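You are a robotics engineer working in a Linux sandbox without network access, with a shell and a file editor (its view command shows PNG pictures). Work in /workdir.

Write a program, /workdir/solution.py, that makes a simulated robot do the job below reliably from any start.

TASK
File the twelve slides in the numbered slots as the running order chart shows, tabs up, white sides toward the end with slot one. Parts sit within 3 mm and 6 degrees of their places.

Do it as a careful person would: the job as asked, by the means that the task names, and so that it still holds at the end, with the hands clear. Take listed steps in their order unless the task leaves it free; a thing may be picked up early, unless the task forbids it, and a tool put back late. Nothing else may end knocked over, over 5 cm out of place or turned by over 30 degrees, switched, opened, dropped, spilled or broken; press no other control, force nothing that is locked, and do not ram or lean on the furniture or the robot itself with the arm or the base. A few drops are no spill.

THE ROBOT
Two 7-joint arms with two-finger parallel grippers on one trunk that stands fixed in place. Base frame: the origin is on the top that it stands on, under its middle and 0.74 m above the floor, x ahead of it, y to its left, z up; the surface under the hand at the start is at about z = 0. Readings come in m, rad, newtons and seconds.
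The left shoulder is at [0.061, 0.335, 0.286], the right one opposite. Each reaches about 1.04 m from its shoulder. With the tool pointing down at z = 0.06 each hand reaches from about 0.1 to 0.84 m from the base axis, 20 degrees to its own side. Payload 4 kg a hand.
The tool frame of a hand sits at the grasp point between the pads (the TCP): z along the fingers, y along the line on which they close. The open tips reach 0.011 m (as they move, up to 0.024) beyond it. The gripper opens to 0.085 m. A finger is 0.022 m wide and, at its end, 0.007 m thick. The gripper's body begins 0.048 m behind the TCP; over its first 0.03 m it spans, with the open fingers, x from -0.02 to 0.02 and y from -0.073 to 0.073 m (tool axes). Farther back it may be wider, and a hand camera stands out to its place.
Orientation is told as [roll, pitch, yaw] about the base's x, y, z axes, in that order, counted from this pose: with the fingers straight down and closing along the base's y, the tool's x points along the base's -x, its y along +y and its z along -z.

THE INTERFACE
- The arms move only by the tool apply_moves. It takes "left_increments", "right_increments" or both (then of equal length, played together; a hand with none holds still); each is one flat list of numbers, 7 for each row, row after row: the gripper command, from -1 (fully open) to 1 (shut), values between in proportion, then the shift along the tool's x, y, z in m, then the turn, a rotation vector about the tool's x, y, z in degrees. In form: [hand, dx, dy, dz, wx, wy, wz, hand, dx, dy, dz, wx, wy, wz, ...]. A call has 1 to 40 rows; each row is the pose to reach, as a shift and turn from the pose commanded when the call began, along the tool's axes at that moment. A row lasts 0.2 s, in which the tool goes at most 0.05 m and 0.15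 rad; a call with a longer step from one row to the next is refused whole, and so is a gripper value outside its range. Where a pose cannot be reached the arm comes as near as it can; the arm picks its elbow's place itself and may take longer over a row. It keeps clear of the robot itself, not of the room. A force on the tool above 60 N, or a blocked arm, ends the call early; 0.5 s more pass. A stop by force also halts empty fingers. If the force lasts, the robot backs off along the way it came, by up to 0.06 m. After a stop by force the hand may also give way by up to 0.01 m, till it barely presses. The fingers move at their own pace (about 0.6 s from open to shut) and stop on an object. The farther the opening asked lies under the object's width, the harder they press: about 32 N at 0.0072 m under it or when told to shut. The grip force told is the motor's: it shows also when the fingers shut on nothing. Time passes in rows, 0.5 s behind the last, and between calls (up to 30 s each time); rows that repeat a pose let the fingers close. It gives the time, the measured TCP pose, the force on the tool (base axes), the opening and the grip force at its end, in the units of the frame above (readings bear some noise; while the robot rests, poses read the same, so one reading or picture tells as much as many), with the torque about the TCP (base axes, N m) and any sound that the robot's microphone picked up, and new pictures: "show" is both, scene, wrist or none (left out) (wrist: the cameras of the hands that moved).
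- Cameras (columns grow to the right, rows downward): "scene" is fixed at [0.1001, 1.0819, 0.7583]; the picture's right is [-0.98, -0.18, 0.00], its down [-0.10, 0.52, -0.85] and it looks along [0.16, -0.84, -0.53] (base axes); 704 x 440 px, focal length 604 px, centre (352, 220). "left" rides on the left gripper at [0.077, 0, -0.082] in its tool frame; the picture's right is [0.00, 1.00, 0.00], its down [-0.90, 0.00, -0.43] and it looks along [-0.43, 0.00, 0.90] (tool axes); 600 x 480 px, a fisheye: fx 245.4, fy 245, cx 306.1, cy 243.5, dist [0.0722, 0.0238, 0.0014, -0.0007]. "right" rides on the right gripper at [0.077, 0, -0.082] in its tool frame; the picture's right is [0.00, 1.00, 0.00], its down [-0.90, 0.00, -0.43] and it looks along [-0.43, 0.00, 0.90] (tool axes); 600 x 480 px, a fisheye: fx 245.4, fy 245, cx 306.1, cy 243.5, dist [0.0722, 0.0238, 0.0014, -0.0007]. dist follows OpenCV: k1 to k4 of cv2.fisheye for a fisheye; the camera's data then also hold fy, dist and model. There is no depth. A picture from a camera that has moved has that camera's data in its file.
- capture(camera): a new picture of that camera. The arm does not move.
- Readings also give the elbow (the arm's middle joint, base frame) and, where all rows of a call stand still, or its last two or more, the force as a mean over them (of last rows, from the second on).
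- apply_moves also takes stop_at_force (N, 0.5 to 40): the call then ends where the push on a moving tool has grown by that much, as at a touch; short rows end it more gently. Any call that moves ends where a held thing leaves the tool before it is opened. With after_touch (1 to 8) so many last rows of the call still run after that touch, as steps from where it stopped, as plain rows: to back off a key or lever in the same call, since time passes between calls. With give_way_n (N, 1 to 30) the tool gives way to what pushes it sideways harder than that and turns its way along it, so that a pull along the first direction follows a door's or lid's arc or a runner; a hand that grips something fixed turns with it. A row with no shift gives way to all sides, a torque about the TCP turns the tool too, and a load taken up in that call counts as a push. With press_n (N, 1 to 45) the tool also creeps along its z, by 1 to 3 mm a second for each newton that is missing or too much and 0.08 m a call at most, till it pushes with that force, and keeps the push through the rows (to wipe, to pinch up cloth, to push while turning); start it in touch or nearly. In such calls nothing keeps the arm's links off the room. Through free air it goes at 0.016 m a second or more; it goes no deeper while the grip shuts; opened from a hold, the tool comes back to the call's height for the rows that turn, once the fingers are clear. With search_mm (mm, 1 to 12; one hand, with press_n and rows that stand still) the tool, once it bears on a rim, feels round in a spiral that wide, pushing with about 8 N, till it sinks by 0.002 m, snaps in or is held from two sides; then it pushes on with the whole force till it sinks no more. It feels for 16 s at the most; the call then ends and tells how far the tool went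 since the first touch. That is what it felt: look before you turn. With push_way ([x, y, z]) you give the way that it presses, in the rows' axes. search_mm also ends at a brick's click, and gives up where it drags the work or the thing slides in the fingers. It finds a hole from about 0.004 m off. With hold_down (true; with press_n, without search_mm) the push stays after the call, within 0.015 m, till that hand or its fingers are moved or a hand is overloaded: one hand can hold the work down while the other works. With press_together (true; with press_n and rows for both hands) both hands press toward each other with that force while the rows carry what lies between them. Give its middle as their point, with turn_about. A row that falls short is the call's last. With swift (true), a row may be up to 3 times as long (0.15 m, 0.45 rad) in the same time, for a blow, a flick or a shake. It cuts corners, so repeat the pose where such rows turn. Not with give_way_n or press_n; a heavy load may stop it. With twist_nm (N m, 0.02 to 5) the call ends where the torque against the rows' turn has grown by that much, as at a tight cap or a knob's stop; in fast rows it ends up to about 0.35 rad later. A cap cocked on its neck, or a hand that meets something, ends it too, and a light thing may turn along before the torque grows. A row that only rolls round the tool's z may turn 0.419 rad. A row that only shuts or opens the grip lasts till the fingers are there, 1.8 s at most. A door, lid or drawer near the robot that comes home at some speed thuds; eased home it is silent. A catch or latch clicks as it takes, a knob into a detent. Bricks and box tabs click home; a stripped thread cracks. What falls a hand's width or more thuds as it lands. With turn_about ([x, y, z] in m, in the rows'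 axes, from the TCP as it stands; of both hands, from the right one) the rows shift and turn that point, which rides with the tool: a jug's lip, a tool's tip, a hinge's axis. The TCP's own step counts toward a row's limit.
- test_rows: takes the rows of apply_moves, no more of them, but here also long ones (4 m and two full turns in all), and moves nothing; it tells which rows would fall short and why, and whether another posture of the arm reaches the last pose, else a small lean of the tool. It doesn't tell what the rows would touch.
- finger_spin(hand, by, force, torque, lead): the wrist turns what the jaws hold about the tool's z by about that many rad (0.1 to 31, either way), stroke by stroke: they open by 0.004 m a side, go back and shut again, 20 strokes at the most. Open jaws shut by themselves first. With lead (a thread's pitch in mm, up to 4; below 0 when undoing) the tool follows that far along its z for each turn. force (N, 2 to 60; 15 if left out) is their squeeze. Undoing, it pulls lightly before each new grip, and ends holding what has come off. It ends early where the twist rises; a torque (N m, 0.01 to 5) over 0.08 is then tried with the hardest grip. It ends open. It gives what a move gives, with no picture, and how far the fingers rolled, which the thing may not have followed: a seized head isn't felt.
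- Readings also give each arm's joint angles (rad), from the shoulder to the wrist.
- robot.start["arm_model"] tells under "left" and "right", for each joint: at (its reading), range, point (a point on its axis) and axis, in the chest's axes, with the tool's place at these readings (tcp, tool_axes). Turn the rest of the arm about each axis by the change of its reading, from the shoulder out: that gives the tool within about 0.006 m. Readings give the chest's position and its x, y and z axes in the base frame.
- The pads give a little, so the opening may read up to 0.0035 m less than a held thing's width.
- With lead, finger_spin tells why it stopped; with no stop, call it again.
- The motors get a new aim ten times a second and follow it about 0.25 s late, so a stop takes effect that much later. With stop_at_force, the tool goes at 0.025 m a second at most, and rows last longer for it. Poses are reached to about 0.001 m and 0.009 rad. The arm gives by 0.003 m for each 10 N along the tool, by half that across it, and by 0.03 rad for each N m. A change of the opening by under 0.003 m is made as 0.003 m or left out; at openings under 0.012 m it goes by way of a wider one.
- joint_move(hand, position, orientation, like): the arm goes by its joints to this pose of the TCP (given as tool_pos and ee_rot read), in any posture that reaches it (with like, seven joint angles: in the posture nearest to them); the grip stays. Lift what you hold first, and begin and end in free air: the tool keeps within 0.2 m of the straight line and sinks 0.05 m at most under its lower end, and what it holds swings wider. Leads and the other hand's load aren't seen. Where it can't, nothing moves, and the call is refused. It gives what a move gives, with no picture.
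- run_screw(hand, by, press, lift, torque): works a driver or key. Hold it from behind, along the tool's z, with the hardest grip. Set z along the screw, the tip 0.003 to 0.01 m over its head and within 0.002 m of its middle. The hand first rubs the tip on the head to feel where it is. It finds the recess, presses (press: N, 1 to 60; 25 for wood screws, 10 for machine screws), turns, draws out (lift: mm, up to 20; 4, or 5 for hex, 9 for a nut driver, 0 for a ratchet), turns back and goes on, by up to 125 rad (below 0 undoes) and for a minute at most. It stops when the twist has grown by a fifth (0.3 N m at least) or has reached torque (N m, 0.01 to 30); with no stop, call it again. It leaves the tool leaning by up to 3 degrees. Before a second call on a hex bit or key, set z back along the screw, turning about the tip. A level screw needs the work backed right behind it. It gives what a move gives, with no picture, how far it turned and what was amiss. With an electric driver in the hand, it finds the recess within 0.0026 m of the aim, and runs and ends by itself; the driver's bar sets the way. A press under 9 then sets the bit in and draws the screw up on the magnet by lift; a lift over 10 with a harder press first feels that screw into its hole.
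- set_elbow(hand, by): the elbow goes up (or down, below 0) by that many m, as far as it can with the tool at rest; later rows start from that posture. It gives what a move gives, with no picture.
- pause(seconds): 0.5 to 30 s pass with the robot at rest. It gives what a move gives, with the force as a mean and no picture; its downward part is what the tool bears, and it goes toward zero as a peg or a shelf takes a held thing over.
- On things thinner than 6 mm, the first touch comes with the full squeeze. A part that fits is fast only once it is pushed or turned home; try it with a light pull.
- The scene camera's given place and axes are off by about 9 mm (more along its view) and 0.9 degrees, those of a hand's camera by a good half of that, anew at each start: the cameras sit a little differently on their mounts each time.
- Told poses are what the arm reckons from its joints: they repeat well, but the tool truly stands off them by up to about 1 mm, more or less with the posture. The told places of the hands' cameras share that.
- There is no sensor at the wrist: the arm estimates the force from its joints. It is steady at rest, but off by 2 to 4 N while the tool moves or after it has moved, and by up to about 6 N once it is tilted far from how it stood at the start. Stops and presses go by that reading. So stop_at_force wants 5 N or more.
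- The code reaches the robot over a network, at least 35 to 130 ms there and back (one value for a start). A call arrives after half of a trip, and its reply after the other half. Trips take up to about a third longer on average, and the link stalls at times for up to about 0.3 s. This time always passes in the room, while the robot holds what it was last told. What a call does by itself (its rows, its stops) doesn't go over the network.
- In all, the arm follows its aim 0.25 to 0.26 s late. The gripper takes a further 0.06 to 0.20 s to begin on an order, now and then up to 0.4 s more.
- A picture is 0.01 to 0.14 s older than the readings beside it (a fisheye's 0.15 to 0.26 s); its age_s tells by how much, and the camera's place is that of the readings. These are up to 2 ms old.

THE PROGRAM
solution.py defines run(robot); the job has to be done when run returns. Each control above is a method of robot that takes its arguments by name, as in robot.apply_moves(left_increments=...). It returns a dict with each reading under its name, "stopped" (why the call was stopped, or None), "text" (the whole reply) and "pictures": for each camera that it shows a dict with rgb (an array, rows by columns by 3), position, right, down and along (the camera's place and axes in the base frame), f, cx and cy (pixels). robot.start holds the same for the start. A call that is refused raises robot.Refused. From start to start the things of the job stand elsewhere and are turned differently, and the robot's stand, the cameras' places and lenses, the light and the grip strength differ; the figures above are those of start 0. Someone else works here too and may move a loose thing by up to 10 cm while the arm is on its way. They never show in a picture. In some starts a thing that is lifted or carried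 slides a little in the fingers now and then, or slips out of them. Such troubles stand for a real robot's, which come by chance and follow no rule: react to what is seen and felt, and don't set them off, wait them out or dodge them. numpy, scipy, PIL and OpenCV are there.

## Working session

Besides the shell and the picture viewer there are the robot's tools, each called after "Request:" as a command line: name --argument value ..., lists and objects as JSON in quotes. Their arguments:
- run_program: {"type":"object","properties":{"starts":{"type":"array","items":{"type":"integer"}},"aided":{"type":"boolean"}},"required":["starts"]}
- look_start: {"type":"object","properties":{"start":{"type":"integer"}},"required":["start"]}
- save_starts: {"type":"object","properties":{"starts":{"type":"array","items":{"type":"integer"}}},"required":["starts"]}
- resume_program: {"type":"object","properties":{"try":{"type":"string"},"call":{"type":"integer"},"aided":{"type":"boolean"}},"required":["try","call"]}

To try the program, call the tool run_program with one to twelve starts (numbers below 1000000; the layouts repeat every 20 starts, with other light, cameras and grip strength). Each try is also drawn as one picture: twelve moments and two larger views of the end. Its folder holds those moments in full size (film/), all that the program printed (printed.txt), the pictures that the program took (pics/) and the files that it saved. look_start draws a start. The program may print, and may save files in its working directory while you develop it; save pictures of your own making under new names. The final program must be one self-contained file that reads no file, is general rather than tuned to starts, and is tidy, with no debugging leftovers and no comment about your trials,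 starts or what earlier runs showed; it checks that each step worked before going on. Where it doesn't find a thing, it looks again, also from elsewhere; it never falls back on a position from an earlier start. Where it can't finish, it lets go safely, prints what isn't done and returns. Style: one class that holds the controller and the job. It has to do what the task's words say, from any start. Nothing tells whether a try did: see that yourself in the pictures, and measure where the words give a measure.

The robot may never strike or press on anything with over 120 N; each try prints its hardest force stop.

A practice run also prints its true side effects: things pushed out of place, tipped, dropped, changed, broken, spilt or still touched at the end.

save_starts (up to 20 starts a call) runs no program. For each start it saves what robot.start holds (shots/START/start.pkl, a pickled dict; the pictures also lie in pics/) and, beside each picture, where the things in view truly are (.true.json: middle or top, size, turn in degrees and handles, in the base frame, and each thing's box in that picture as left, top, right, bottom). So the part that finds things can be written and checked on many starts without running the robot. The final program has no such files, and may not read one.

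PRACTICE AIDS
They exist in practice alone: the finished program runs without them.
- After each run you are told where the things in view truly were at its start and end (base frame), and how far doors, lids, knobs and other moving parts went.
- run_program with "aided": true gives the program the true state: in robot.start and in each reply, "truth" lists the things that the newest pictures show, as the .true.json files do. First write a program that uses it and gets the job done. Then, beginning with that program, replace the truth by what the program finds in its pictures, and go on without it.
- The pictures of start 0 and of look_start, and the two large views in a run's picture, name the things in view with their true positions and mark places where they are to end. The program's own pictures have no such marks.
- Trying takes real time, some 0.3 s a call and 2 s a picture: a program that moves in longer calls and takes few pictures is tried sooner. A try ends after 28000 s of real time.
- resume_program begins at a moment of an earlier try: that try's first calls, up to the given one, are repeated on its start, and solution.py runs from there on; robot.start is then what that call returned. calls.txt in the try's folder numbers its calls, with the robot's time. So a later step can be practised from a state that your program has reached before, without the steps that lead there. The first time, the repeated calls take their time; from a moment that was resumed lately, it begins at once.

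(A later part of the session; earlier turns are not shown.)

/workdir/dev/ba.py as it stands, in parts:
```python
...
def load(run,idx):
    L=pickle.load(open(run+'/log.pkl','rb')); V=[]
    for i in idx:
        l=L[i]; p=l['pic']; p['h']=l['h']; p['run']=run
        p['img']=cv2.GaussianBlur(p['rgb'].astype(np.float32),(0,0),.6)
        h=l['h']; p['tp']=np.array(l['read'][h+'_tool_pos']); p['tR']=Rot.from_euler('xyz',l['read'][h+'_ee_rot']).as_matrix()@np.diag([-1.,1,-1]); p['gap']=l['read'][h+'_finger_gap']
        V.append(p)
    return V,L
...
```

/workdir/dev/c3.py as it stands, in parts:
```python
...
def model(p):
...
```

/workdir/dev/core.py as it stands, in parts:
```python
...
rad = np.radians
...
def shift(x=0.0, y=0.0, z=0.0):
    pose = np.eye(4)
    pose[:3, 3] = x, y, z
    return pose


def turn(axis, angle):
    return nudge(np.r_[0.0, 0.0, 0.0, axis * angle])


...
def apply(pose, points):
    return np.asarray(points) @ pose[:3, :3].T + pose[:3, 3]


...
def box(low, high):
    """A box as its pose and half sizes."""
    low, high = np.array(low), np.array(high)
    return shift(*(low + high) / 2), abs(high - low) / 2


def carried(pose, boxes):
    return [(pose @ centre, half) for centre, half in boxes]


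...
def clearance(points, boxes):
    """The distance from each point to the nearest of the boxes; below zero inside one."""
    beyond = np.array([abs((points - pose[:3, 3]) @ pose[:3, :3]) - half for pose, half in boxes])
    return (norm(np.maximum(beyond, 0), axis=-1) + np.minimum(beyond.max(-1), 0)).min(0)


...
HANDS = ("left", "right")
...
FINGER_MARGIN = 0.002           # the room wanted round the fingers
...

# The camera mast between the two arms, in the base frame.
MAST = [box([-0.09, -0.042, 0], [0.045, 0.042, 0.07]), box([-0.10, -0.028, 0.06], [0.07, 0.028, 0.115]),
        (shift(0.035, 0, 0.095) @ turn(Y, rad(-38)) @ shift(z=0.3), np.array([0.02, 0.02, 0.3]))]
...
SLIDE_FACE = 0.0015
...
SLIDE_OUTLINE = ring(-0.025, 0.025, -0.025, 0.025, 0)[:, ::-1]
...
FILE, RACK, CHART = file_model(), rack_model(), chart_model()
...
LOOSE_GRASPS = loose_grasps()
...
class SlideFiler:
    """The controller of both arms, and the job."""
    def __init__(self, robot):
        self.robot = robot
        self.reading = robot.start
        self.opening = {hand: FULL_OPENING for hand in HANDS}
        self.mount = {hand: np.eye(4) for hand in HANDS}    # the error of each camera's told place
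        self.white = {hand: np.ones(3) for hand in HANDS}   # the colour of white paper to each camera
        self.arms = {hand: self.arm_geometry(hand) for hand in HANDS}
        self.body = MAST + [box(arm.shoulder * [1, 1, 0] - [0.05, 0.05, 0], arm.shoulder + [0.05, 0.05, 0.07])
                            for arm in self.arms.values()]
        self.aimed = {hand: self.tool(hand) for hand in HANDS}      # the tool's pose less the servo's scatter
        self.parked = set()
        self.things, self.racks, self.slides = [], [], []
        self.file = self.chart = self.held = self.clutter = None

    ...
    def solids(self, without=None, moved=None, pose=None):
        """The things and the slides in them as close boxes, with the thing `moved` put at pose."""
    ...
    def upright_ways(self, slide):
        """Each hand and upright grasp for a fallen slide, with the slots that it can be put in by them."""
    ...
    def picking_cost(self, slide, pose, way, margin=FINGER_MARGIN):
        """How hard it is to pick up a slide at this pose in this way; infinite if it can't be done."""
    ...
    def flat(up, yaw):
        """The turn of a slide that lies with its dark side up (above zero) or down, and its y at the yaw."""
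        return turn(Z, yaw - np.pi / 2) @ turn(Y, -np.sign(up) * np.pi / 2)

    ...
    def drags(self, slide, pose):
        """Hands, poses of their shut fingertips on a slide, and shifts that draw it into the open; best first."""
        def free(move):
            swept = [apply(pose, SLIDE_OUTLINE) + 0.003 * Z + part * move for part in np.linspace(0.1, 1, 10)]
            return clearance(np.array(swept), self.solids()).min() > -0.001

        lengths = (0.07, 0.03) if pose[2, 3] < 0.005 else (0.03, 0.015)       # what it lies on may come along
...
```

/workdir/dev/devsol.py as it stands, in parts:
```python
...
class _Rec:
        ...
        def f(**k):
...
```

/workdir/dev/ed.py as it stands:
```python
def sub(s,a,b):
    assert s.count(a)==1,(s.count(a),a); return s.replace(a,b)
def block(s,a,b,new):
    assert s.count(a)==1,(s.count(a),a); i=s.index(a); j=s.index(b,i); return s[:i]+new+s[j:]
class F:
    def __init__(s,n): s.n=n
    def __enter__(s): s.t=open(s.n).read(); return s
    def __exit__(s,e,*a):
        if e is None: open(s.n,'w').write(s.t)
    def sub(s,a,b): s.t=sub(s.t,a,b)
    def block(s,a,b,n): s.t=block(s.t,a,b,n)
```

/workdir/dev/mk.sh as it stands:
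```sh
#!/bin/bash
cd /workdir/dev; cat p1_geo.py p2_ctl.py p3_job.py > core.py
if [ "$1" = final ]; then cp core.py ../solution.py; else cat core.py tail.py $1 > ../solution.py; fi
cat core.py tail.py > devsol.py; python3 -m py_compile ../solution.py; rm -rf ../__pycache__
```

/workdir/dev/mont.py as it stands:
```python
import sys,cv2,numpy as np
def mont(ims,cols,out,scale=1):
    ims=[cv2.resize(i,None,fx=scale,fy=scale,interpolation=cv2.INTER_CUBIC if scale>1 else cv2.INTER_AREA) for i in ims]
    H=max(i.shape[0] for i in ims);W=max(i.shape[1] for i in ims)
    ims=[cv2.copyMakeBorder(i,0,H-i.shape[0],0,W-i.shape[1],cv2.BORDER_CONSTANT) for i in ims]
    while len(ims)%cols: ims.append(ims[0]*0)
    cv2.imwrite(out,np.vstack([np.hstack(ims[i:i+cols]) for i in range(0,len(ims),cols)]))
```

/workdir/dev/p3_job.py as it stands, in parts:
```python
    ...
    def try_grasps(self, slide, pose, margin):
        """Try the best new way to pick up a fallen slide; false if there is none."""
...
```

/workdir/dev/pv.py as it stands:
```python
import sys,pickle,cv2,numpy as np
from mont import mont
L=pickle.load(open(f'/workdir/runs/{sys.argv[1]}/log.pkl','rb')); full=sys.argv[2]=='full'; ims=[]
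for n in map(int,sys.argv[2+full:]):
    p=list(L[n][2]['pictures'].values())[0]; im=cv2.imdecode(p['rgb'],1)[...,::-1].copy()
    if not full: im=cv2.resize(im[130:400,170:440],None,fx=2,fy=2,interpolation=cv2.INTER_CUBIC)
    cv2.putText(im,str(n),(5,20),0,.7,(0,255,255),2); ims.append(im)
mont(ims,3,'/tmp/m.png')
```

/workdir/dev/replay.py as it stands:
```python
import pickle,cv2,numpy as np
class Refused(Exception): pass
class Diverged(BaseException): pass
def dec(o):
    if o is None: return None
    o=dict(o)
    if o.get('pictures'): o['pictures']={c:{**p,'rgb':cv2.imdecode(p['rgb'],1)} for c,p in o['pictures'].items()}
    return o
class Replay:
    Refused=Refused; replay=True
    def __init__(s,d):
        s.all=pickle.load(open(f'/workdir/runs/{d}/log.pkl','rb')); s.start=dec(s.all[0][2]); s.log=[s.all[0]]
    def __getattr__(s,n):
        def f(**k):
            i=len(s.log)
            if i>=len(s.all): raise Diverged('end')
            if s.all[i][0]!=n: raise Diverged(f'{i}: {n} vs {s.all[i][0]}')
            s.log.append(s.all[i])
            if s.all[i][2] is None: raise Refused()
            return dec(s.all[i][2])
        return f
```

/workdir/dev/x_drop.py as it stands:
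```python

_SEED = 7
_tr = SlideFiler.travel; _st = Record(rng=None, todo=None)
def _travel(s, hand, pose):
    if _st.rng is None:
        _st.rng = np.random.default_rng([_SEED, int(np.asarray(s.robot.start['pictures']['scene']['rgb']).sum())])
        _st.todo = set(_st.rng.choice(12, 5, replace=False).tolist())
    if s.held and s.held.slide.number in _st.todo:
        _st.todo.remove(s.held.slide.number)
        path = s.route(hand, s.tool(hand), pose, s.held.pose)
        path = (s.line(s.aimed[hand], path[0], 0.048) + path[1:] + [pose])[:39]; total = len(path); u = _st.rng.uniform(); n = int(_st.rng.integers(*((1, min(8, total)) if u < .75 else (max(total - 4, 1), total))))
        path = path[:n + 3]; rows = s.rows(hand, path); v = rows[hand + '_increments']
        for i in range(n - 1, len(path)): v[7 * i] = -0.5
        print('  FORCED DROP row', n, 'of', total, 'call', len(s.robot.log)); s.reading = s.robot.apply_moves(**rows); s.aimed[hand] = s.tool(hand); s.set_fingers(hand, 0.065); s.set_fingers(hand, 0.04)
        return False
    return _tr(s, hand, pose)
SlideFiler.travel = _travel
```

```bash
cd /workdir/dev; ./ev.sh 030 | cut -c1-140; sed -n '/^SLIDE 12 /,$p' ../runs/030_start5/printed.txt | grep -v "fit #" | cut -c1-190 | head -40; ls -la ../runs/030_start5/log.pkl
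```

```text
== 030_start0
  S1 FORCED DROP row 6 of 28 call 60
  FOUND 76 [0.308, -0.155, 0.033] tilt 50 err 1
  [82] stop: held thing row 7
  FOUND 96 [0.307, -0.153, 0.033] tilt 51 err 1
  S3 FORCED DROP row 1 of 28 call 172
  FOUND 188 [0.371, -0.19, 0.055] tilt 1 err 1
  S7 FORCED DROP row 7 of 30 call 288
  inspect #293 guess 1.04 [0.362 0.043 0.051] -> 0.84 [0.382 0.04 0.041]
  inspect #330 guess 1.03 [0.477 0.06 0.05 ] -> 0.99 [0.476 0.055 0.037]
  S11 FORCED DROP row 7 of 30 call 473
  S12 FORCED DROP row 7 of 28 call 567
  All twelve slides are filed.
== 030_start14
  S2 FORCED DROP row 6 of 20 call 87
  inspect #92 guess 1.13 [0.206 -0.065 0.037] -> 1.08 [0.207 -0.074 0.024]
  FOUND 119 [0.279, 0.107, 0.025] tilt 180 err 1
  [152] stop: held thing row 6
  inspect #156 guess 1.16 [0.211 -0.055 0.049] -> 1.04 [0.208 -0.071 0.028]
  S4 FORCED DROP row 2 of 20 call 256
  S5 FORCED DROP row 21 of 22 call 322
  inspect #328 guess 1.00 [0.208 -0.013 0.104] -> 0.85 [0.166 -0.039 0.053]
  FOUND 353 [0.182, 0.025, 0.031] tilt 0 err 1
  S6 FORCED DROP row 5 of 17 call 364
  FOUND 381 [0.267, -0.086, 0.01] tilt 93 err 1
  S7 FORCED DROP row 6 of 20 call 458
[487]  All twelve slides are filed.
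== 030_start16
  S1 FORCED DROP row 11 of 13 call 59
  inspect #64 guess 1.14 [0.353 -0.002 0.047] -> 0.94 [0.36 0.001 0.031]
  FOUND 91 [0.225, 0.003, 0.031] tilt 1 err 1
  S2 FORCED DROP row 8 of 12 call 102
  FOUND 117 [0.249, 0.003, 0.045] tilt 113 err 1
  S3 FORCED DROP row 12 of 14 call 194
  FOUND 219 [0.243, 0.003, 0.031] tilt 1 err 1
  S4 FORCED DROP row 2 of 14 call 230
  inspect #235 guess 1.12 [0.258 0.003 0.036] -> 0.99 [0.248 0.002 0.025]
  FOUND 258 [0.477, 0.2, 0.055] tilt 8 err 2
  S10 FORCED DROP row 8 of 10 call 402
  FOUND 427 [0.305, 0.001, 0.031] tilt 0 err 1
  hold #439 ok 1 sh 0.93 best 0.87 d [-0.1 0.1 -10.1] [0.2 0.6 -0.1]
  All twelve slides are filed.
== 030_start19
  S1 FORCED DROP row 11 of 13 call 60
[114]  S4 FORCED DROP row 4 of 15 call 199
  S9 FORCED DROP row 4 of 15 call 360
  S10 FORCED DROP row 1 of 13 call 452
  FOUND 470 [0.156, -0.158, 0.041] tilt 90 err 1
[478][509][514]  S12 FORCED DROP row 6 of 17 call 581
  inspect #587 guess 1.05 [0.504 -0.047 0.067] -> 1.11 [0.514 -0.045 0.057]
[616]  DRAG call 613 True to [0.296 -0.101 0.002]
  inspect #628 guess 1.12 [0.451 -0.041 0.134] -> 0.62 [0.494 -0.029 0.07 ]
  inspect #665 guess 1.11 [0.504 -0.052 0.069] -> 1.15 [0.514 -0.045 0.053]
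[702][707]  All twelve slides are filed.
== 030_start5
  seat #53 0.28 lean 0
  hold #60 ok 1 sh 0.48 best 0.32 d [0.3 -0.3 -1.3] [-0.2 0.2 -0.4]
  S4 FORCED DROP row 21 of 23 call 132
  inspect #137 guess 1.16 [0.303 0.159 0.048] -> 1.07 [0.294 0.174 0.025]
  FOUND 160 [0.347, 0.076, 0.031] tilt 0 err 1
  S6 FORCED DROP row 17 of 19 call 193
  FOUND 212 [0.338, 0.092, 0.031] tilt 0 err 1
  S8 FORCED DROP row 7 of 21 call 247
  S9 FORCED DROP row 7 of 8 call 318
  FOUND 333 [0.212, 0.295, 0.018] tilt 90 err 2
[348][353][358][363][368][380][385]  S12 FORCED DROP row 7 of 25 call 474
  [498] stop: held thing row 25
  FOUND 511 [0.214, 0.36, 0.018] tilt 90 err 1
  [521] stop: held thing row 5
  DRAG call 539 False to [0.123 0.381 -0. ]
  FAIL 12 slide 12 has fallen where it can't be picked up call 539 true [0.124, 0.381, 0.002] yaw 142.0 tilt 90
  The job is not done: slide 12 has fallen where it can't be picked up. Slides not filed: [12].
== 030_start7
  S1 FORCED DROP row 11 of 13 call 62
[99][104][216]  S6 FORCED DROP row 3 of 11 call 237
  S8 FORCED DROP row 7 of 16 call 327
  S9 FORCED DROP row 3 of 13 call 393
  inspect #399 guess 1.05 [0.422 0.113 0.107] -> 0.75 [0.424 0.111 0.107]
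  FOUND 427 [0.208, 0.38, 0.018] tilt 90 err 1
[467]  S11 FORCED DROP row 13 of 15 call 534
  inspect #539 guess 1.02 [0.339 0.061 0.089] -> 0.97 [0.33 0.065 0.058]
  inspect #551 guess 1.10 [0.332 0.105 0.068] -> 1.07 [0.303 0.082 0.055]
  FOUND 574 [0.313, 0.077, 0.047] tilt 44 err 1
  PINCH call 576 right tool tilt 13 held True 
[612]  hold #615 ok 1 sh 0.80 best 0.21 d [0. 0.2 0.1] [0. 0.4 0.1]
[617]  hold #620 ok 1 sh 0.86 best 0.21 d [-0. -0.5 -0.1] [0. 0.4 0.1]
[622]  hold #625 ok 1 sh 0.89 best 0.22 d [-0. 0.1 -0.1] [0.1 0.3 0.1]
[627][632][637][647][652][657][662]  All twelve slides are filed.
SLIDE 12 call 464 right dark lean -28 t 832
   seat #465 0.85 lean 0
   hold #472 ok 1 sh 0.87 best 0.88 d [ 0.9 -1.1  0.9] [-0.2  0.4  0.1]
  insert file 12  call 474
  FORCED DROP row 7 of 25 call 474
   SOUND ['heard: thud']
Slide 12 slipped out of the fingers; looking for it.
   inspect #479 guess 1.80 [ 0.332 -0.276  0.002] -> 1.89 [ 0.331 -0.276  0.001]
  FOUND call 489 [ 0.3313 -0.2763  0.0015] n [ 0.01  0.03 -1.  ] up [0.63 0.78 0.03] true [0.332, -0.275, 0.002] yaw -39.0 tilt 90 z [0.0, 0.003] cpu 18
  PICK call 491 left tool tilt 46 z in slide [ 0.69  0.   -0.72] held True force [1.3, -0.6, -0.6] gap 0.05
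  insert rack 1 flipped call 498
   [498] stop: stopped in row 25 (left hand): the held thing left the tool; the commanded pose is now the measured one
Slide 12 slipped out of the fingers; looking for it.
   inspect #501 guess 1.66 [0.213 0.36  0.014] -> 1.78 [0.215 0.36  0.018]
  FOUND call 511 [0.2146 0.3602 0.018 ] n [-0.04  0.02 -1.  ] up [-0.89  0.45  0.04] true [0.214, 0.36, 0.018] yaw 64.0 tilt 90 z [0.016, 0.019] cpu 18
   joint_move left
  PICK call 514 right tool tilt 17 z in slide [0.97 0.   0.26] held True force [2.0, -1.1, 1.2] gap 0.05
   [521] stop: stopped in row 5 (right hand): the held thing left the tool; the commanded pose is now the measured one
  LAY call 520 True [0.215 0.36  0.018] [-0.89  0.45  0.04] cpu 3
Slide 12 slipped out of the fingers; looking for it.
   inspect #529 guess 1.52 [ 0.123  0.381 -0.   ] -> 1.67 [ 0.123  0.381 -0.   ]
  FOUND call 539 [ 1.232e-01  3.808e-01 -2.000e-04] n [-0.02 -0.03  1.  ] up [0.62 0.79 0.04] true [0.124, 0.381, 0.002] yaw 142.0 tilt 90 z [0.0, 0.003] cpu 30
  DRAG call 539 False to [ 0.123  0.381 -0.   ]
  FAIL 12 slide 12 has fallen where it can't be picked up call 539 true [0.124, 0.381, 0.002] yaw 142.0 tilt 90 z [0.0, 0.003]
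The job is not done: slide 12 has fallen where it can't be picked up. Slides not filed: [12].
  cpu 214.4 calls 540
                                                                                                                                                                                              
-rw-r--r-- 1 agent agent 52376188 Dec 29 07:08 ../runs/030_start5/log.pkl
```

```bash
cd /workdir/dev; export OMP_NUM_THREADS=1 OPENBLAS_NUM_THREADS=1; python3 - <<P
import pickle
L=pickle.load(open('/workdir/runs/030_start5/log.pkl','rb'))
print([(i,k['camera']) for i,(n,k,o) in enumerate(L) if n=='capture' and i>495])
for i in range(514,524):
    n,k,o=L[i]
    if n=='apply_moves': print(i,len(list(k.values())[0])//7,o['right_tool_pos'],o['right_ee_rot'],o['right_finger_gap'],o['right_force'])
P
python3 pv.py 030_start5 full 532 535 538 2>&1 | tail -1; timeout 500 python3 rs.py 030_start5 530
```

```text
[(501, 'left'), (504, 'left'), (507, 'left'), (510, 'left'), (526, 'left'), (529, 'left'), (532, 'left'), (535, 'left'), (538, 'left')]
514 40 [0.3412, 0.2836, 0.1868] [-0.005, 0.276, -0.822] 0.0604 [1.3, -2.6, 0.6]
515 10 [0.2016, 0.3666, 0.0824] [-0.005, 0.306, -0.459] 0.0604 [0.2, -2.9, 1.9]
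516 7 [0.2014, 0.3666, 0.0484] [-0.007, 0.305, -0.461] 0.0604 [-0.1, -2.7, 1.4]
517 5 [0.2015, 0.3669, 0.0368] [-0.003, 0.305, -0.459] 0.0604 [-0.7, -1.9, 3.9]
518 3 [0.2024, 0.3671, 0.039] [0.002, 0.305, -0.458] 0.05 [0.5, -0.2, 5.2]
519 7 [0.2019, 0.3663, 0.0766] [-0.004, 0.306, -0.459] 0.05 [2.0, -1.1, 1.2]
521 40 [0.2025, 0.3664, 0.1681] [-0.002, 0.307, -0.468] 0.0404 [-1.2, -2.1, 2.4]
522 40 [0.3161, -0.6607, 0.2571] [-0.005, 0.03, 2.361] 0.0404 [-0.2, -0.2, 2.8]
523 6 [0.2281, -0.6924, 0.2596] [0.002, -0.001, 2.009] 0.0404 [1.3, -0.4, 1.5]
resume 030_start5 call 521 slide 12
```

View /tmp/m.png

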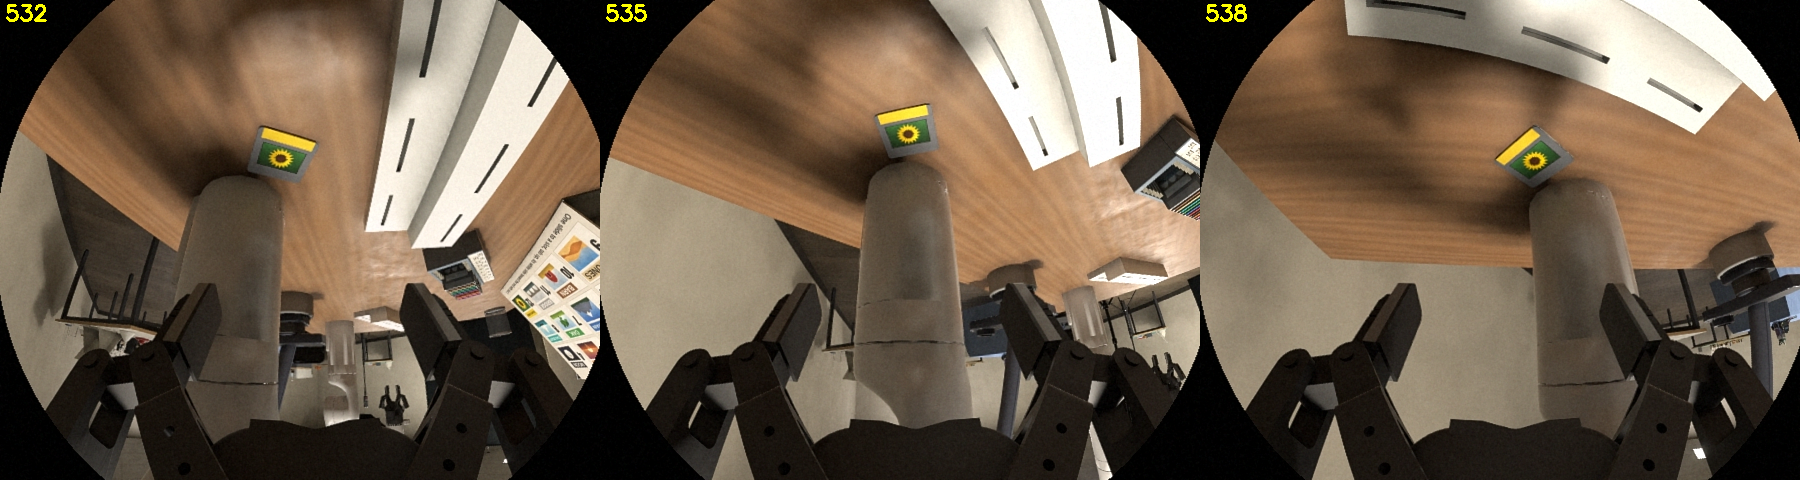

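```bash
cd /workdir/dev; export OMP_NUM_THREADS=1 OPENBLAS_NUM_THREADS=1; cat > e_.py <<'P'
from ed import F
with F('p1_geo.py') as f:
    f.sub('''# The camera mast between''', '''# An arm's round foot, about its shoulder.
FOOT = [(turn(Z, eighth * np.pi / 4) @ shift(z=-0.11), np.array([0.049, 0.0203, 0.18])) for eighth in range(4)]

# The camera mast between''')
with F('p2_ctl.py') as f:
    f.block("        self.body = MAST + [box(", "        self.aimed = ", '''        self.body = MAST + [part for arm in self.arms.values() for part in carried(shift(*arm.shoulder), FOOT)]
''')
with F('p3_job.py') as f:
    f.sub('''            swept = [apply(pose, SLIDE_OUTLINE) + 0.003 * Z + part * move for part in np.linspace(0.1, 1, 10)]
            return clearance(np.array(swept), self.solids()).min() > -0.001
''', '''            swept = [apply(pose, SLIDE_OUTLINE) + 0.003 * Z + part * move for part in np.linspace(0, 1, 11)]
            rooms = clearance(np.array(swept), self.solids()).min(1)
            return rooms.min() > min(rooms[0], 0) - 0.001
''')
P
python3 e_.py; ./mk.sh; cat > g6.py <<'P'
import pickle,time,sys,numpy as np
from core import *
n,k,blob=pickle.load(open('cache/rs_030_start5_530.pkl','rb'))
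j=SlideFiler.__new__(SlideFiler); vars(j).update(pickle.loads(blob))
for t in j.things: t.model=dict(file=FILE,rack=RACK,chart=CHART)[t.model.name]
print(j.arms['left'].shoulder)
j.body=MAST+[part for arm in j.arms.values() for part in carried(shift(*arm.shoulder),FOOT)]
s=j.slides[k]
def probe(pose):
    ways=j.upright_ways(s)+[Record(hand=h,grasp=g,spots=[],cost=7) for h,g in product(HANDS,LOOSE_GRASPS)]
    c=np.array([j.picking_cost(s,pose,w) for w in ways]); d=list(zip(range(3),j.drags(s,pose)))
    return (c<np.inf).sum(),round(c.min(),1),[(h,round(np.degrees(np.arccos(-p[2,2]))),m.round(2)[:2].tolist()) for _,(h,p,m) in d][:1]
print(probe(shift(.1232,.3808,SLIDE_FACE)@j.flat(1,np.radians(142))))
for a in range(-120,181,30):
    for r in (.076,.1):
        p=j.arms['left'].shoulder[:2]+r*np.array([np.cos(rad(a)),np.sin(rad(a))]); t=time.time()
        print(a,r,probe(shift(*p,SLIDE_FACE)@j.flat(1,rad(a))),round(time.time()-t))
P
timeout 550 python3 g6.py
```

```text
[0.06   0.3299 0.2857]
(np.int64(0), np.float64(inf), [('right', 45, [0.0, 0.07])])
-120 0.076 (np.int64(8), np.float64(10.5), [('right', 15, [-0.05, -0.05])]) 3
-120 0.1 (np.int64(39), np.float64(3.4), [('right', 15, [-0.05, -0.05])]) 4
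-90 0.076 (np.int64(2), np.float64(10.2), [('right', 15, [-0.0, -0.07])]) 3
-90 0.1 (np.int64(13), np.float64(3.2), [('right', 15, [-0.0, -0.07])]) 4
-60 0.076 (np.int64(11), np.float64(10.2), [('right', 15, [0.02, -0.07])]) 4
-60 0.1 (np.int64(38), np.float64(9.7), [('right', 15, [-0.0, -0.07])]) 4
-30 0.076 (np.int64(9), np.float64(9.1), [('right', 15, [-0.0, -0.07])]) 4
-30 0.1 (np.int64(14), np.float64(8.8), [('right', 15, [-0.02, -0.07])]) 4
0 0.076 (np.int64(10), np.float64(9.3), [('right', 30, [0.0, 0.07])]) 3
0 0.1 (np.int64(18), np.float64(9.0), [('right', 30, [-0.02, 0.07])]) 4
30 0.076 (np.int64(0), np.float64(inf), [('right', 45, [0.0, 0.07])]) 3
30 0.1 (np.int64(3), np.float64(12.2), [('left', 30, [-0.02, 0.07])]) 3
60 0.076 (np.int64(0), np.float64(inf), [('left', 45, [0.02, 0.07])]) 3
60 0.1 (np.int64(2), np.float64(12.6), [('left', 30, [0.0, 0.07])]) 3
90 0.076 (np.int64(0), np.float64(inf), [('left', 45, [0.0, 0.07])]) 3
90 0.1 (np.int64(1), np.float64(19.0), [('left', 45, [0.0, 0.07])]) 3
120 0.076 (np.int64(0), np.float64(inf), []) 3
120 0.1 (np.int64(0), np.float64(inf), []) 4
150 0.076 (np.int64(0), np.float64(inf), []) 4
150 0.1 (np.int64(0), np.float64(inf), []) 4
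180 0.076 (np.int64(0), np.float64(inf), []) 4
180 0.1 (np.int64(4), np.float64(5.7), [('right', 45, [-0.07, 0.0])]) 3
```

```bash
cd /workdir/dev; python3 - <<'P'
s=open('rs.py').read()
s=s.replace("    for t in j.things: t.model","    j.body = MAST + [part for arm in j.arms.values() for part in carried(shift(*arm.shoulder), FOOT)]\n    for t in j.things: t.model")
open('rs.py','w').write(s)
P
python3 rs.py 030_start5 530; ./mk.sh x_res.py
```

```text
resume 030_start5 call 521 slide 12
```

Request:
resume_program --try "030_start5" --call 521 --aided true

```text
start 5: the program ran to its end; ended at 1226 s after 107 calls; force stops 0; side effects: none; picture: runs/031_start5/film.png
truly, at the start (base frame, m): slide file middle [0.337, 0.117, 0.019], turned 119.0 degrees; lightning slide middle [0.187, -0.296, 0.031], turned -65.0 degrees; rainbow slide middle [0.207, 0.298, 0.031], turned -101.0 degrees; sunset slide middle [0.245, -0.269, 0.055], turned -65.0 degrees; moon slide middle [0.285, 0.366, 0.055], turned -101.0 degrees; lighthouse slide middle [0.239, 0.459, 0.031], turned -101.0 degrees; mountain slide middle [0.211, -0.194, 0.055], turned -65.0 degrees; oak slide middle [0.269, 0.286, 0.055], turned -101.0 degrees; sailboat slide middle [0.28, -0.343, 0.055], turned -65.0 degrees; dunes slide middle [0.223, 0.378, 0.031], turned -101.0 degrees; barn slide middle [0.153, -0.221, 0.031], turned -65.0 degrees; bridge slide middle [0.301, 0.446, 0.055], turned -101.0 degrees; sunflower slide middle [0.222, -0.37, 0.031], turned -65.0 degrees; running order chart middle [0.584, 0.066, 0.133], turned -78.0 degrees; pen pot middle [0.64, -0.45, 0.049], turned -90.0 degrees; viewing rack middle [0.216, -0.282, 0.02], turned -65.0 degrees
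truly, at the end (base frame, m): slide file middle [0.337, 0.117, 0.019], turned 119.0 degrees; lightning slide middle [0.359, 0.053, 0.031], turned 28.0 degrees; rainbow slide middle [0.356, 0.061, 0.031], turned 28.0 degrees; sunset slide middle [0.351, 0.069, 0.031], turned 29.0 degrees; moon slide middle [0.347, 0.077, 0.031], turned 28.0 degrees; lighthouse slide middle [0.343, 0.084, 0.031], turned 29.0 degrees; mountain slide middle [0.338, 0.092, 0.031], turned 29.0 degrees; oak slide middle [0.334, 0.101, 0.031], turned 29.0 degrees; sailboat slide middle [0.33, 0.108, 0.031], turned 29.0 degrees; dunes slide middle [0.325, 0.117, 0.031], turned 29.0 degrees; barn slide middle [0.321, 0.124, 0.031], turned 29.0 degrees; bridge slide middle [0.317, 0.132, 0.031], turned 29.0 degrees; sunflower slide middle [0.312, 0.14, 0.031], turned 29.0 degrees; viewing rack middle [0.254, 0.372, 0.02], turned -101.0 degrees; running order chart middle [0.584, 0.066, 0.133], turned -78.0 degrees; viewing rack middle [0.216, -0.282, 0.02], turned -65.0 degrees
```

```bash
cd /workdir/dev; export OMP_NUM_THREADS=1 OPENBLAS_NUM_THREADS=1; ./ev.sh 031; cat i3.py; sed -n '/FOUND call 574/,/^SLIDE 12/p' ../runs/030_start7/printed.txt | cut -c1-120 | grep -v "inspect\|FOUND"
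```

```text
== 031_start5
[22]  DRAG call 18 True to [0.123 0.451 0.002]
  FILED
# truth of the held slide against its slot at each look: i3.py RUN name from to
import sys,pickle,numpy as np
L=pickle.load(open(f'/workdir/runs/{sys.argv[1]}/log.pkl','rb'))
for i in range(int(sys.argv[3]),int(sys.argv[4])):
    n,k,o=L[i]
    if o and o.get('stopped'): print('   stop',i,[o[h+'_force'] for h in('left','right') if h+'_increments' in k],[o[h+'_tool_pos'] for h in('left','right') if h+'_increments' in k])
    if n!='capture': continue
    T=o['truth']; t=[t for t in T if t['name'].startswith(sys.argv[2])][0]; c=np.array(t['centre'])
    R=min([r for r in T if r['name'] in('viewing rack','slide file')],key=lambda r:np.linalg.norm(c[:2]-r['centre'][:2])); a=np.radians(R['yaw']+(90 if 'rack' in R['name'] else 0)); d=c[:2]-R['centre'][:2]
    print(i,R['name'],'x %.1f y %.1f z %.0f'%(1e3*d@[np.cos(a),np.sin(a)],1e3*d@[-np.sin(a),np.cos(a)],1e3*c[2]),'yaw',t['yaw']-R['yaw'],'tilt',t['tilt'],t['foot_top_z'])
  PINCH call 576 right tool tilt 13 z in slide [ 0.   -0.5  -0.87] held True force [0.9, 0.3, -1.1] gap 0.0027
  LAY call 581 True [ 0.34  -0.04   0.002] [-0.87 -0.5   0.  ] cpu 3
  PICK call 600 left tool tilt 35 z in slide [-0.82  0.   -0.57] held True force [-0.2, -1.0, -0.7] gap 0.05
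  insert rack 1  call 606
   hold #607 ok 1 sh 0.87 best 0.82 d [-0.  -0.8 -1.3] [-0.1  0.6  0. ]
   fit #607 rack pin 1.00 sh 1.00 n 74 d [ 0.2  0.2 -0.2] [ 0.2 -0.   0. ]
   hold #610 ok 1 sh 0.80 best 0.88 d [0.  0.3 0.3] [-0.   0.5  0.1]
   [612] stop: stopped in row 4 (left hand): the force on the tool changed by as much as was asked; the commanded pose n
   hold #615 ok 1 sh 0.80 best 0.21 d [0.  0.2 0.1] [0.  0.4 0.1]
   [617] stop: stopped in row 3 (left hand): the force on the tool changed by as much as was asked; the commanded pose n
   hold #620 ok 1 sh 0.86 best 0.21 d [-0.  -0.5 -0.1] [0.  0.4 0.1]
   [622] stop: stopped in row 4 (left hand): the force on the tool changed by as much as was asked; the commanded pose n
   hold #625 ok 1 sh 0.89 best 0.22 d [-0.   0.1 -0.1] [0.1 0.3 0.1]
   [627] stop: stopped in row 4 (left hand): the force on the tool changed by as much as was asked; the commanded pose n
   hold #630 ok 1 sh 0.84 best 0.79 d [-0.  0. -0.] [-0.   0.4 -0. ]
   [632] stop: stopped in row 4 (left hand): the force on the tool changed by as much as was asked; the commanded pose n
   hold #635 ok 1 sh 0.74 best 0.86 d [-0.  -0.1  0.5] [-0.1 -0.5  0. ]
   [637] stop: stopped in row 3 (left hand): the force on the tool changed by as much as was asked; the commanded pose n
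  insert rack 1  call 641
   hold #642 ok 1 sh 0.84 best 0.83 d [ 0.   0.1 -0.5] [ 0.1  0.  -0.1]
   fit #642 rack pin 1.00 sh 1.00 n 79 d [-0.1  0.3  0.2] [ 0.2 -0.   0. ]
   hold #645 ok 1 sh 0.83 best 0.86 d [0.  0.1 0.1] [0.1 0.6 0.1]
   [647] stop: stopped in row 4 (left hand): the force on the tool changed by as much as was asked; the commanded pose n
   hold #650 ok 1 sh 0.77 best 0.66 d [-0.  -0.1 -0.1] [-0.   0.5  0. ]
   [652] stop: stopped in row 4 (left hand): the force on the tool changed by as much as was asked; the commanded pose n
   hold #655 ok 1 sh 0.80 best 0.87 d [0.  0.  0.1] [0.1 0.5 0. ]
   [657] stop: stopped in row 4 (left hand): the force on the tool changed by as much as was asked; the commanded pose n
   hold #660 ok 1 sh 0.77 best 0.86 d [-0.   0.2  0.3] [-0.1 -0.4 -0. ]
   [662] stop: stopped in row 4 (left hand): the force on the tool changed by as much as was asked; the commanded pose n
   hold #665 ok 1 sh 0.85 best 0.87 d [-0.  -0.1 -0.7] [-0.   0.4 -0.1]
   fit #671 rack pin 1.00 sh 1.00 n 69 d [ 0.4  0.1 -0.4] [0.1 0.  0.3]
   seat #671 0.85 lean 0
SLIDE 11 call 674 right dark lean 0 t 1240
   fit #675 rack pin 1.00 sh 1.00 n 77 d [-1.4 -0.6 -0.1] [ 0.   0.1 -0.1]
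   seat #675 0.83 lean -3
   hold #683 ok 1 sh 0.80 best 0.83 d [ 0.5  0.3 -0. ] [ 0.  -0.5 -0.3]
  insert file 11  call 685
   hold #686 ok 1 sh 0.94 best 0.87 d [-0.1  0.  -0.1] [ 0.1 -0.2  0.1]
   fit #686 file pin 1.00 sh 1.00 n 62 d [-1.  -0.5 -0.3] [ 0.  -0.  -0.1]
   hold #689 ok 1 sh 0.93 best 0.87 d [0.3 0.  0.4] [-0.  -0.2  0.1]
   fit #689 file pin 1.00 sh 1.00 n 70 d [0.1 0.3 0.3] [-0.1  0.   0. ]
   fit #695 file pin 1.00 sh 1.00 n 76 d [ 0.1 -0.  -0. ] [ 0.  -0.  -0.1]
   seat #695 0.69 lean 0
SLIDE 12 call 698 left white lean 0 t 1278
```

```bash
cd /workdir/dev; export OMP_NUM_THREADS=1 OPENBLAS_NUM_THREADS=1; python3 i3.py 030_start7 bridge 606 672 | cut -c1-120; python3 i3.py 030_start5 dunes 340 395 | cut -c1-120;  sed -n '/FOUND call 333/,/^SLIDE 10/p' ../runs/030_start5/printed.txt | cut -c1-100 | grep -v "inspect\|FOUND\|stop" | head -24; python3 pv.py 030_start7 610 620 665
```

```text
607 viewing rack x -31.3 y -82.5 z 91 yaw 0.0 tilt 0 [0.066, 0.116]
610 viewing rack x -31.1 y -81.6 z 48 yaw 0.0 tilt 1 [0.023, 0.074]
   stop 612 [[-0.1, 3.2, 3.5]] [[0.2644, 0.2368, 0.0572]]
615 viewing rack x -31.1 y -81.6 z 49 yaw -1.0 tilt 1 [0.024, 0.074]
   stop 617 [[0.6, 3.7, 2.5]] [[0.2648, 0.2359, 0.0576]]
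620 viewing rack x -31.1 y -81.6 z 49 yaw 0.0 tilt 2 [0.024, 0.074]
   stop 622 [[0.1, 3.4, 2.4]] [[0.2631, 0.2371, 0.0575]]
625 viewing rack x -31.1 y -81.6 z 48 yaw -1.0 tilt 2 [0.023, 0.074]
   stop 627 [[-0.5, 2.6, 3.5]] [[0.2645, 0.2366, 0.0579]]
630 viewing rack x -30.9 y -80.6 z 49 yaw -1.0 tilt 3 [0.024, 0.074]
   stop 632 [[0.1, 1.7, 3.6]] [[0.2644, 0.2358, 0.0578]]
635 viewing rack x -30.2 y -81.7 z 49 yaw -1.0 tilt 3 [0.024, 0.075]
   stop 637 [[0.3, 3.8, 2.4]] [[0.2646, 0.238, 0.0579]]
642 viewing rack x -31.1 y -81.6 z 92 yaw -1.0 tilt 2 [0.067, 0.117]
645 viewing rack x -31.1 y -81.6 z 49 yaw 0.0 tilt 2 [0.024, 0.074]
   stop 647 [[1.0, 2.7, 3.2]] [[0.2641, 0.2368, 0.058]]
650 viewing rack x -31.1 y -81.6 z 49 yaw -1.0 tilt 3 [0.023, 0.074]
   stop 652 [[0.5, 3.1, 0.6]] [[0.2617, 0.2371, 0.0578]]
655 viewing rack x -32.1 y -81.4 z 49 yaw -1.0 tilt 3 [0.024, 0.074]
   stop 657 [[1.1, 2.9, 2.9]] [[0.265, 0.2373, 0.0583]]
660 viewing rack x -31.1 y -81.6 z 49 yaw -1.0 tilt 3 [0.024, 0.074]
   stop 662 [[-0.3, 3.2, 2.5]] [[0.263, 0.2355, 0.0579]]
665 viewing rack x -32.1 y -81.4 z 49 yaw -1.0 tilt 2 [0.024, 0.074]
671 viewing rack x -34.3 y -82.0 z 31 yaw 0.0 tilt 3 [0.006, 0.056]
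343 viewing rack x -30.8 y -82.4 z 91 yaw 179.0 tilt 4 [0.066, 0.116]
346 viewing rack x -31.0 y -81.4 z 48 yaw 179.0 tilt 3 [0.023, 0.074]
   stop 348 [[1.2, -1.1, 2.9]] [[0.2301, 0.2937, 0.0551]]
351 viewing rack x -31.0 y -81.4 z 49 yaw 180.0 tilt 3 [0.024, 0.075]
   stop 353 [[1.3, -1.1, 3.8]] [[0.2289, 0.2933, 0.055]]
356 viewing rack x -30.1 y -81.2 z 49 yaw 179.0 tilt 3 [0.023, 0.074]
   stop 358 [[0.2, -2.2, 1.9]] [[0.231, 0.2939, 0.0545]]
361 viewing rack x -31.0 y -81.4 z 49 yaw 180.0 tilt 2 [0.024, 0.074]
   stop 363 [[0.2, -1.8, 3.8]] [[0.2288, 0.2941, 0.0547]]
366 viewing rack x -31.0 y -81.4 z 49 yaw 180.0 tilt 2 [0.023, 0.074]
   stop 368 [[0.5, -1.6, 3.5]] [[0.2295, 0.2946, 0.0546]]
371 viewing rack x -31.0 y -81.4 z 48 yaw 180.0 tilt 2 [0.023, 0.074]
375 viewing rack x 32.2 y -82.3 z 115 yaw 179.0 tilt 2 [0.089, 0.14]
378 viewing rack x 32.2 y -82.3 z 72 yaw 180.0 tilt 2 [0.047, 0.097]
   stop 380 [[0.3, 1.4, 4.8]] [[0.3003, -0.3335, 0.0785]]
383 viewing rack x 32.2 y -82.3 z 73 yaw 180.0 tilt 2 [0.048, 0.098]
   stop 385 [[-0.4, -1.0, 4.1]] [[0.3025, -0.3336, 0.0786]]
388 viewing rack x 31.8 y -83.2 z 72 yaw 180.0 tilt 1 [0.047, 0.097]
394 viewing rack x 30.5 y -83.7 z 55 yaw 180.0 tilt 3 [0.03, 0.08]
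  PICK call 335 right tool tilt 31 z in slide [ 0.82  0.   -0.57] held True force [0.7, -2.6, 0.6] g
  insert rack 1 flipped call 342
   hold #343 ok 1 sh 0.86 best 0.88 d [0.  0.4 0.6] [-0.   1.  -0.2]
   fit #343 rack pin 1.00 sh 1.00 n 73 d [-0.1  0.6  1. ] [-0.1  0.2  0. ]
   hold #346 ok 1 sh 0.88 best 0.79 d [-0.   0.5 -0.5] [0.3 0.2 0.1]
   hold #351 ok 1 sh 0.79 best 0.84 d [0.  0.1 0.2] [ 0.1  0.4 -0. ]
   hold #356 ok 1 sh 0.75 best 0.79 d [ 0.  -0.2  0.8] [-0.1  0.4 -0. ]
   hold #361 ok 1 sh 0.77 best 0.78 d [-0.   0.1 -0.4] [ 0.1  0.2 -0.1]
   hold #366 ok 1 sh 0.79 best 0.51 d [-0.  -0.1  0. ] [ 0.   0.2 -0. ]
   hold #371 ok 1 sh 0.84 best 0.81 d [0.  0.2 0.2] [-0.   0.1 -0. ]
  insert rack 4 flipped call 374
   hold #375 ok 1 sh 0.83 best 0.87 d [-0.  -0.7 -0.4] [-0.4  0.1 -0.1]
   fit #375 rack pin 1.00 sh 1.00 n 64 d [ 0.  -0.1  0.2] [ 0.  -0.   0.1]
   hold #378 ok 1 sh 0.79 best 0.89 d [-0.   0.4 -0.1] [-0.   0.1  0. ]
   hold #383 ok 1 sh 0.82 best 0.89 d [ 0.  -0.5  0.2] [ 0.1  0.2 -0. ]
   hold #388 ok 1 sh 0.79 best 0.89 d [-0.   0.5 -0.3] [-0.1  0.   0.1]
   fit #394 rack pin 1.00 sh 1.00 n 63 d [-0.3 -0.1 -0.1] [-0. -0.  0.]
   seat #394 0.85 lean 0
SLIDE 9 call 396 right white lean 10 t 728
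   fit #397 rack pin 1.00 sh 1.00 n 101 d [-0.3  0.1 -0.1] [-0.1  0.1 -0. ]
   seat #397 0.76 lean 0
   hold #404 ok 1 sh 0.99 best 0.89 d [ 0.1 -0.1  0.2] [-0.1  2.5 -0.3]
  insert file 9  call 406
   hold #407 ok 1 sh 0.97 best 0.92 d [-0.5  0.6 -0.4] [ 0.   0.3 -0.1]
```

View /tmp/m.png

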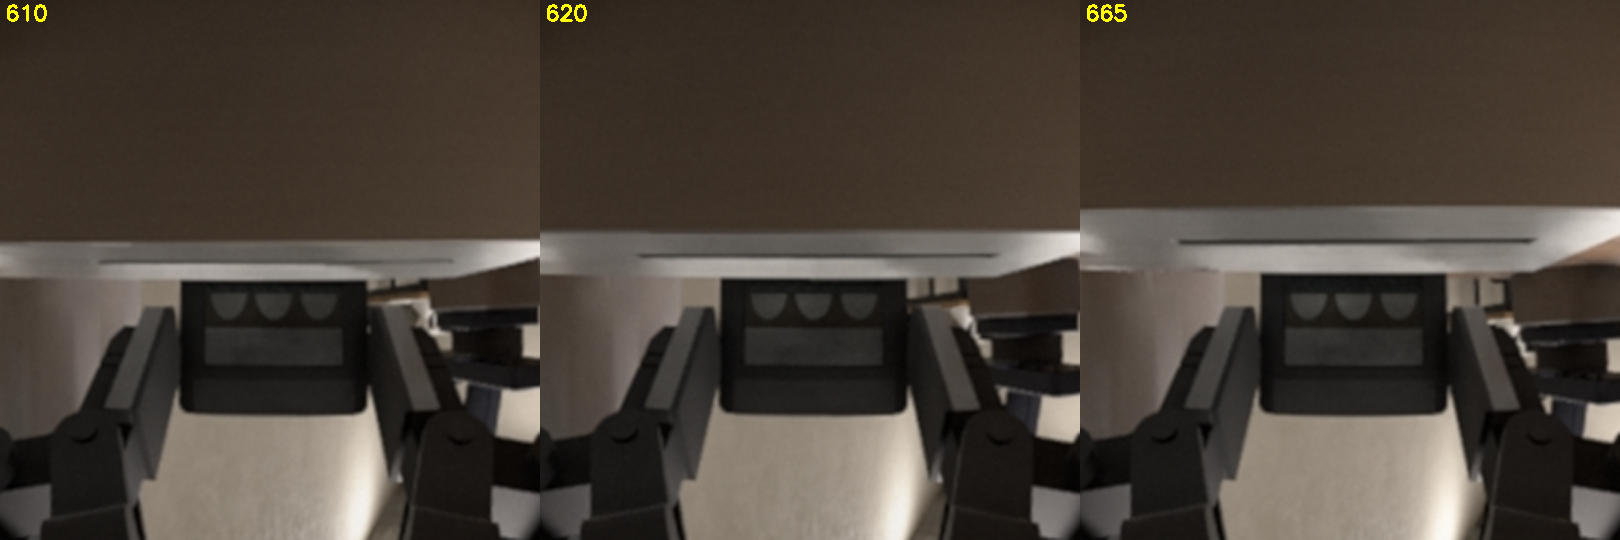

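```bash
cd /workdir/dev; cat > e_.py <<'P'
from ed import F
with F('p3_job.py') as f:
    f.block("        if pose[2, 3] < 0.006 and abs(pose[2, 0]) > 0.97:", "        if not (self.try_grasps(slide, pose, FINGER_MARGIN)", '''        low = pose[2, 3] < 0.006
        if abs(pose[2, 0]) > (0.97 if low else 0.995):      # it lies flat, on the table or on a holder
            level = self.flat(pose[2, 0], np.arctan2(pose[1, 1], pose[0, 1]))
            pose = shift(*pose[:2, 3], SLIDE_FACE if low else pose[2, 3]) @ level
''')
P
python3 e_.py; sed -i 's/^_SEED = 7/_SEED = 8/' x_drop.py; ./mk.sh x_drop.py; rm -f ../runs/0{0,1}*/log.pkl.bak; df -h /workdir | tail -1
```

```text
/dev/vda        252G  8.0G   74G  10% /
```

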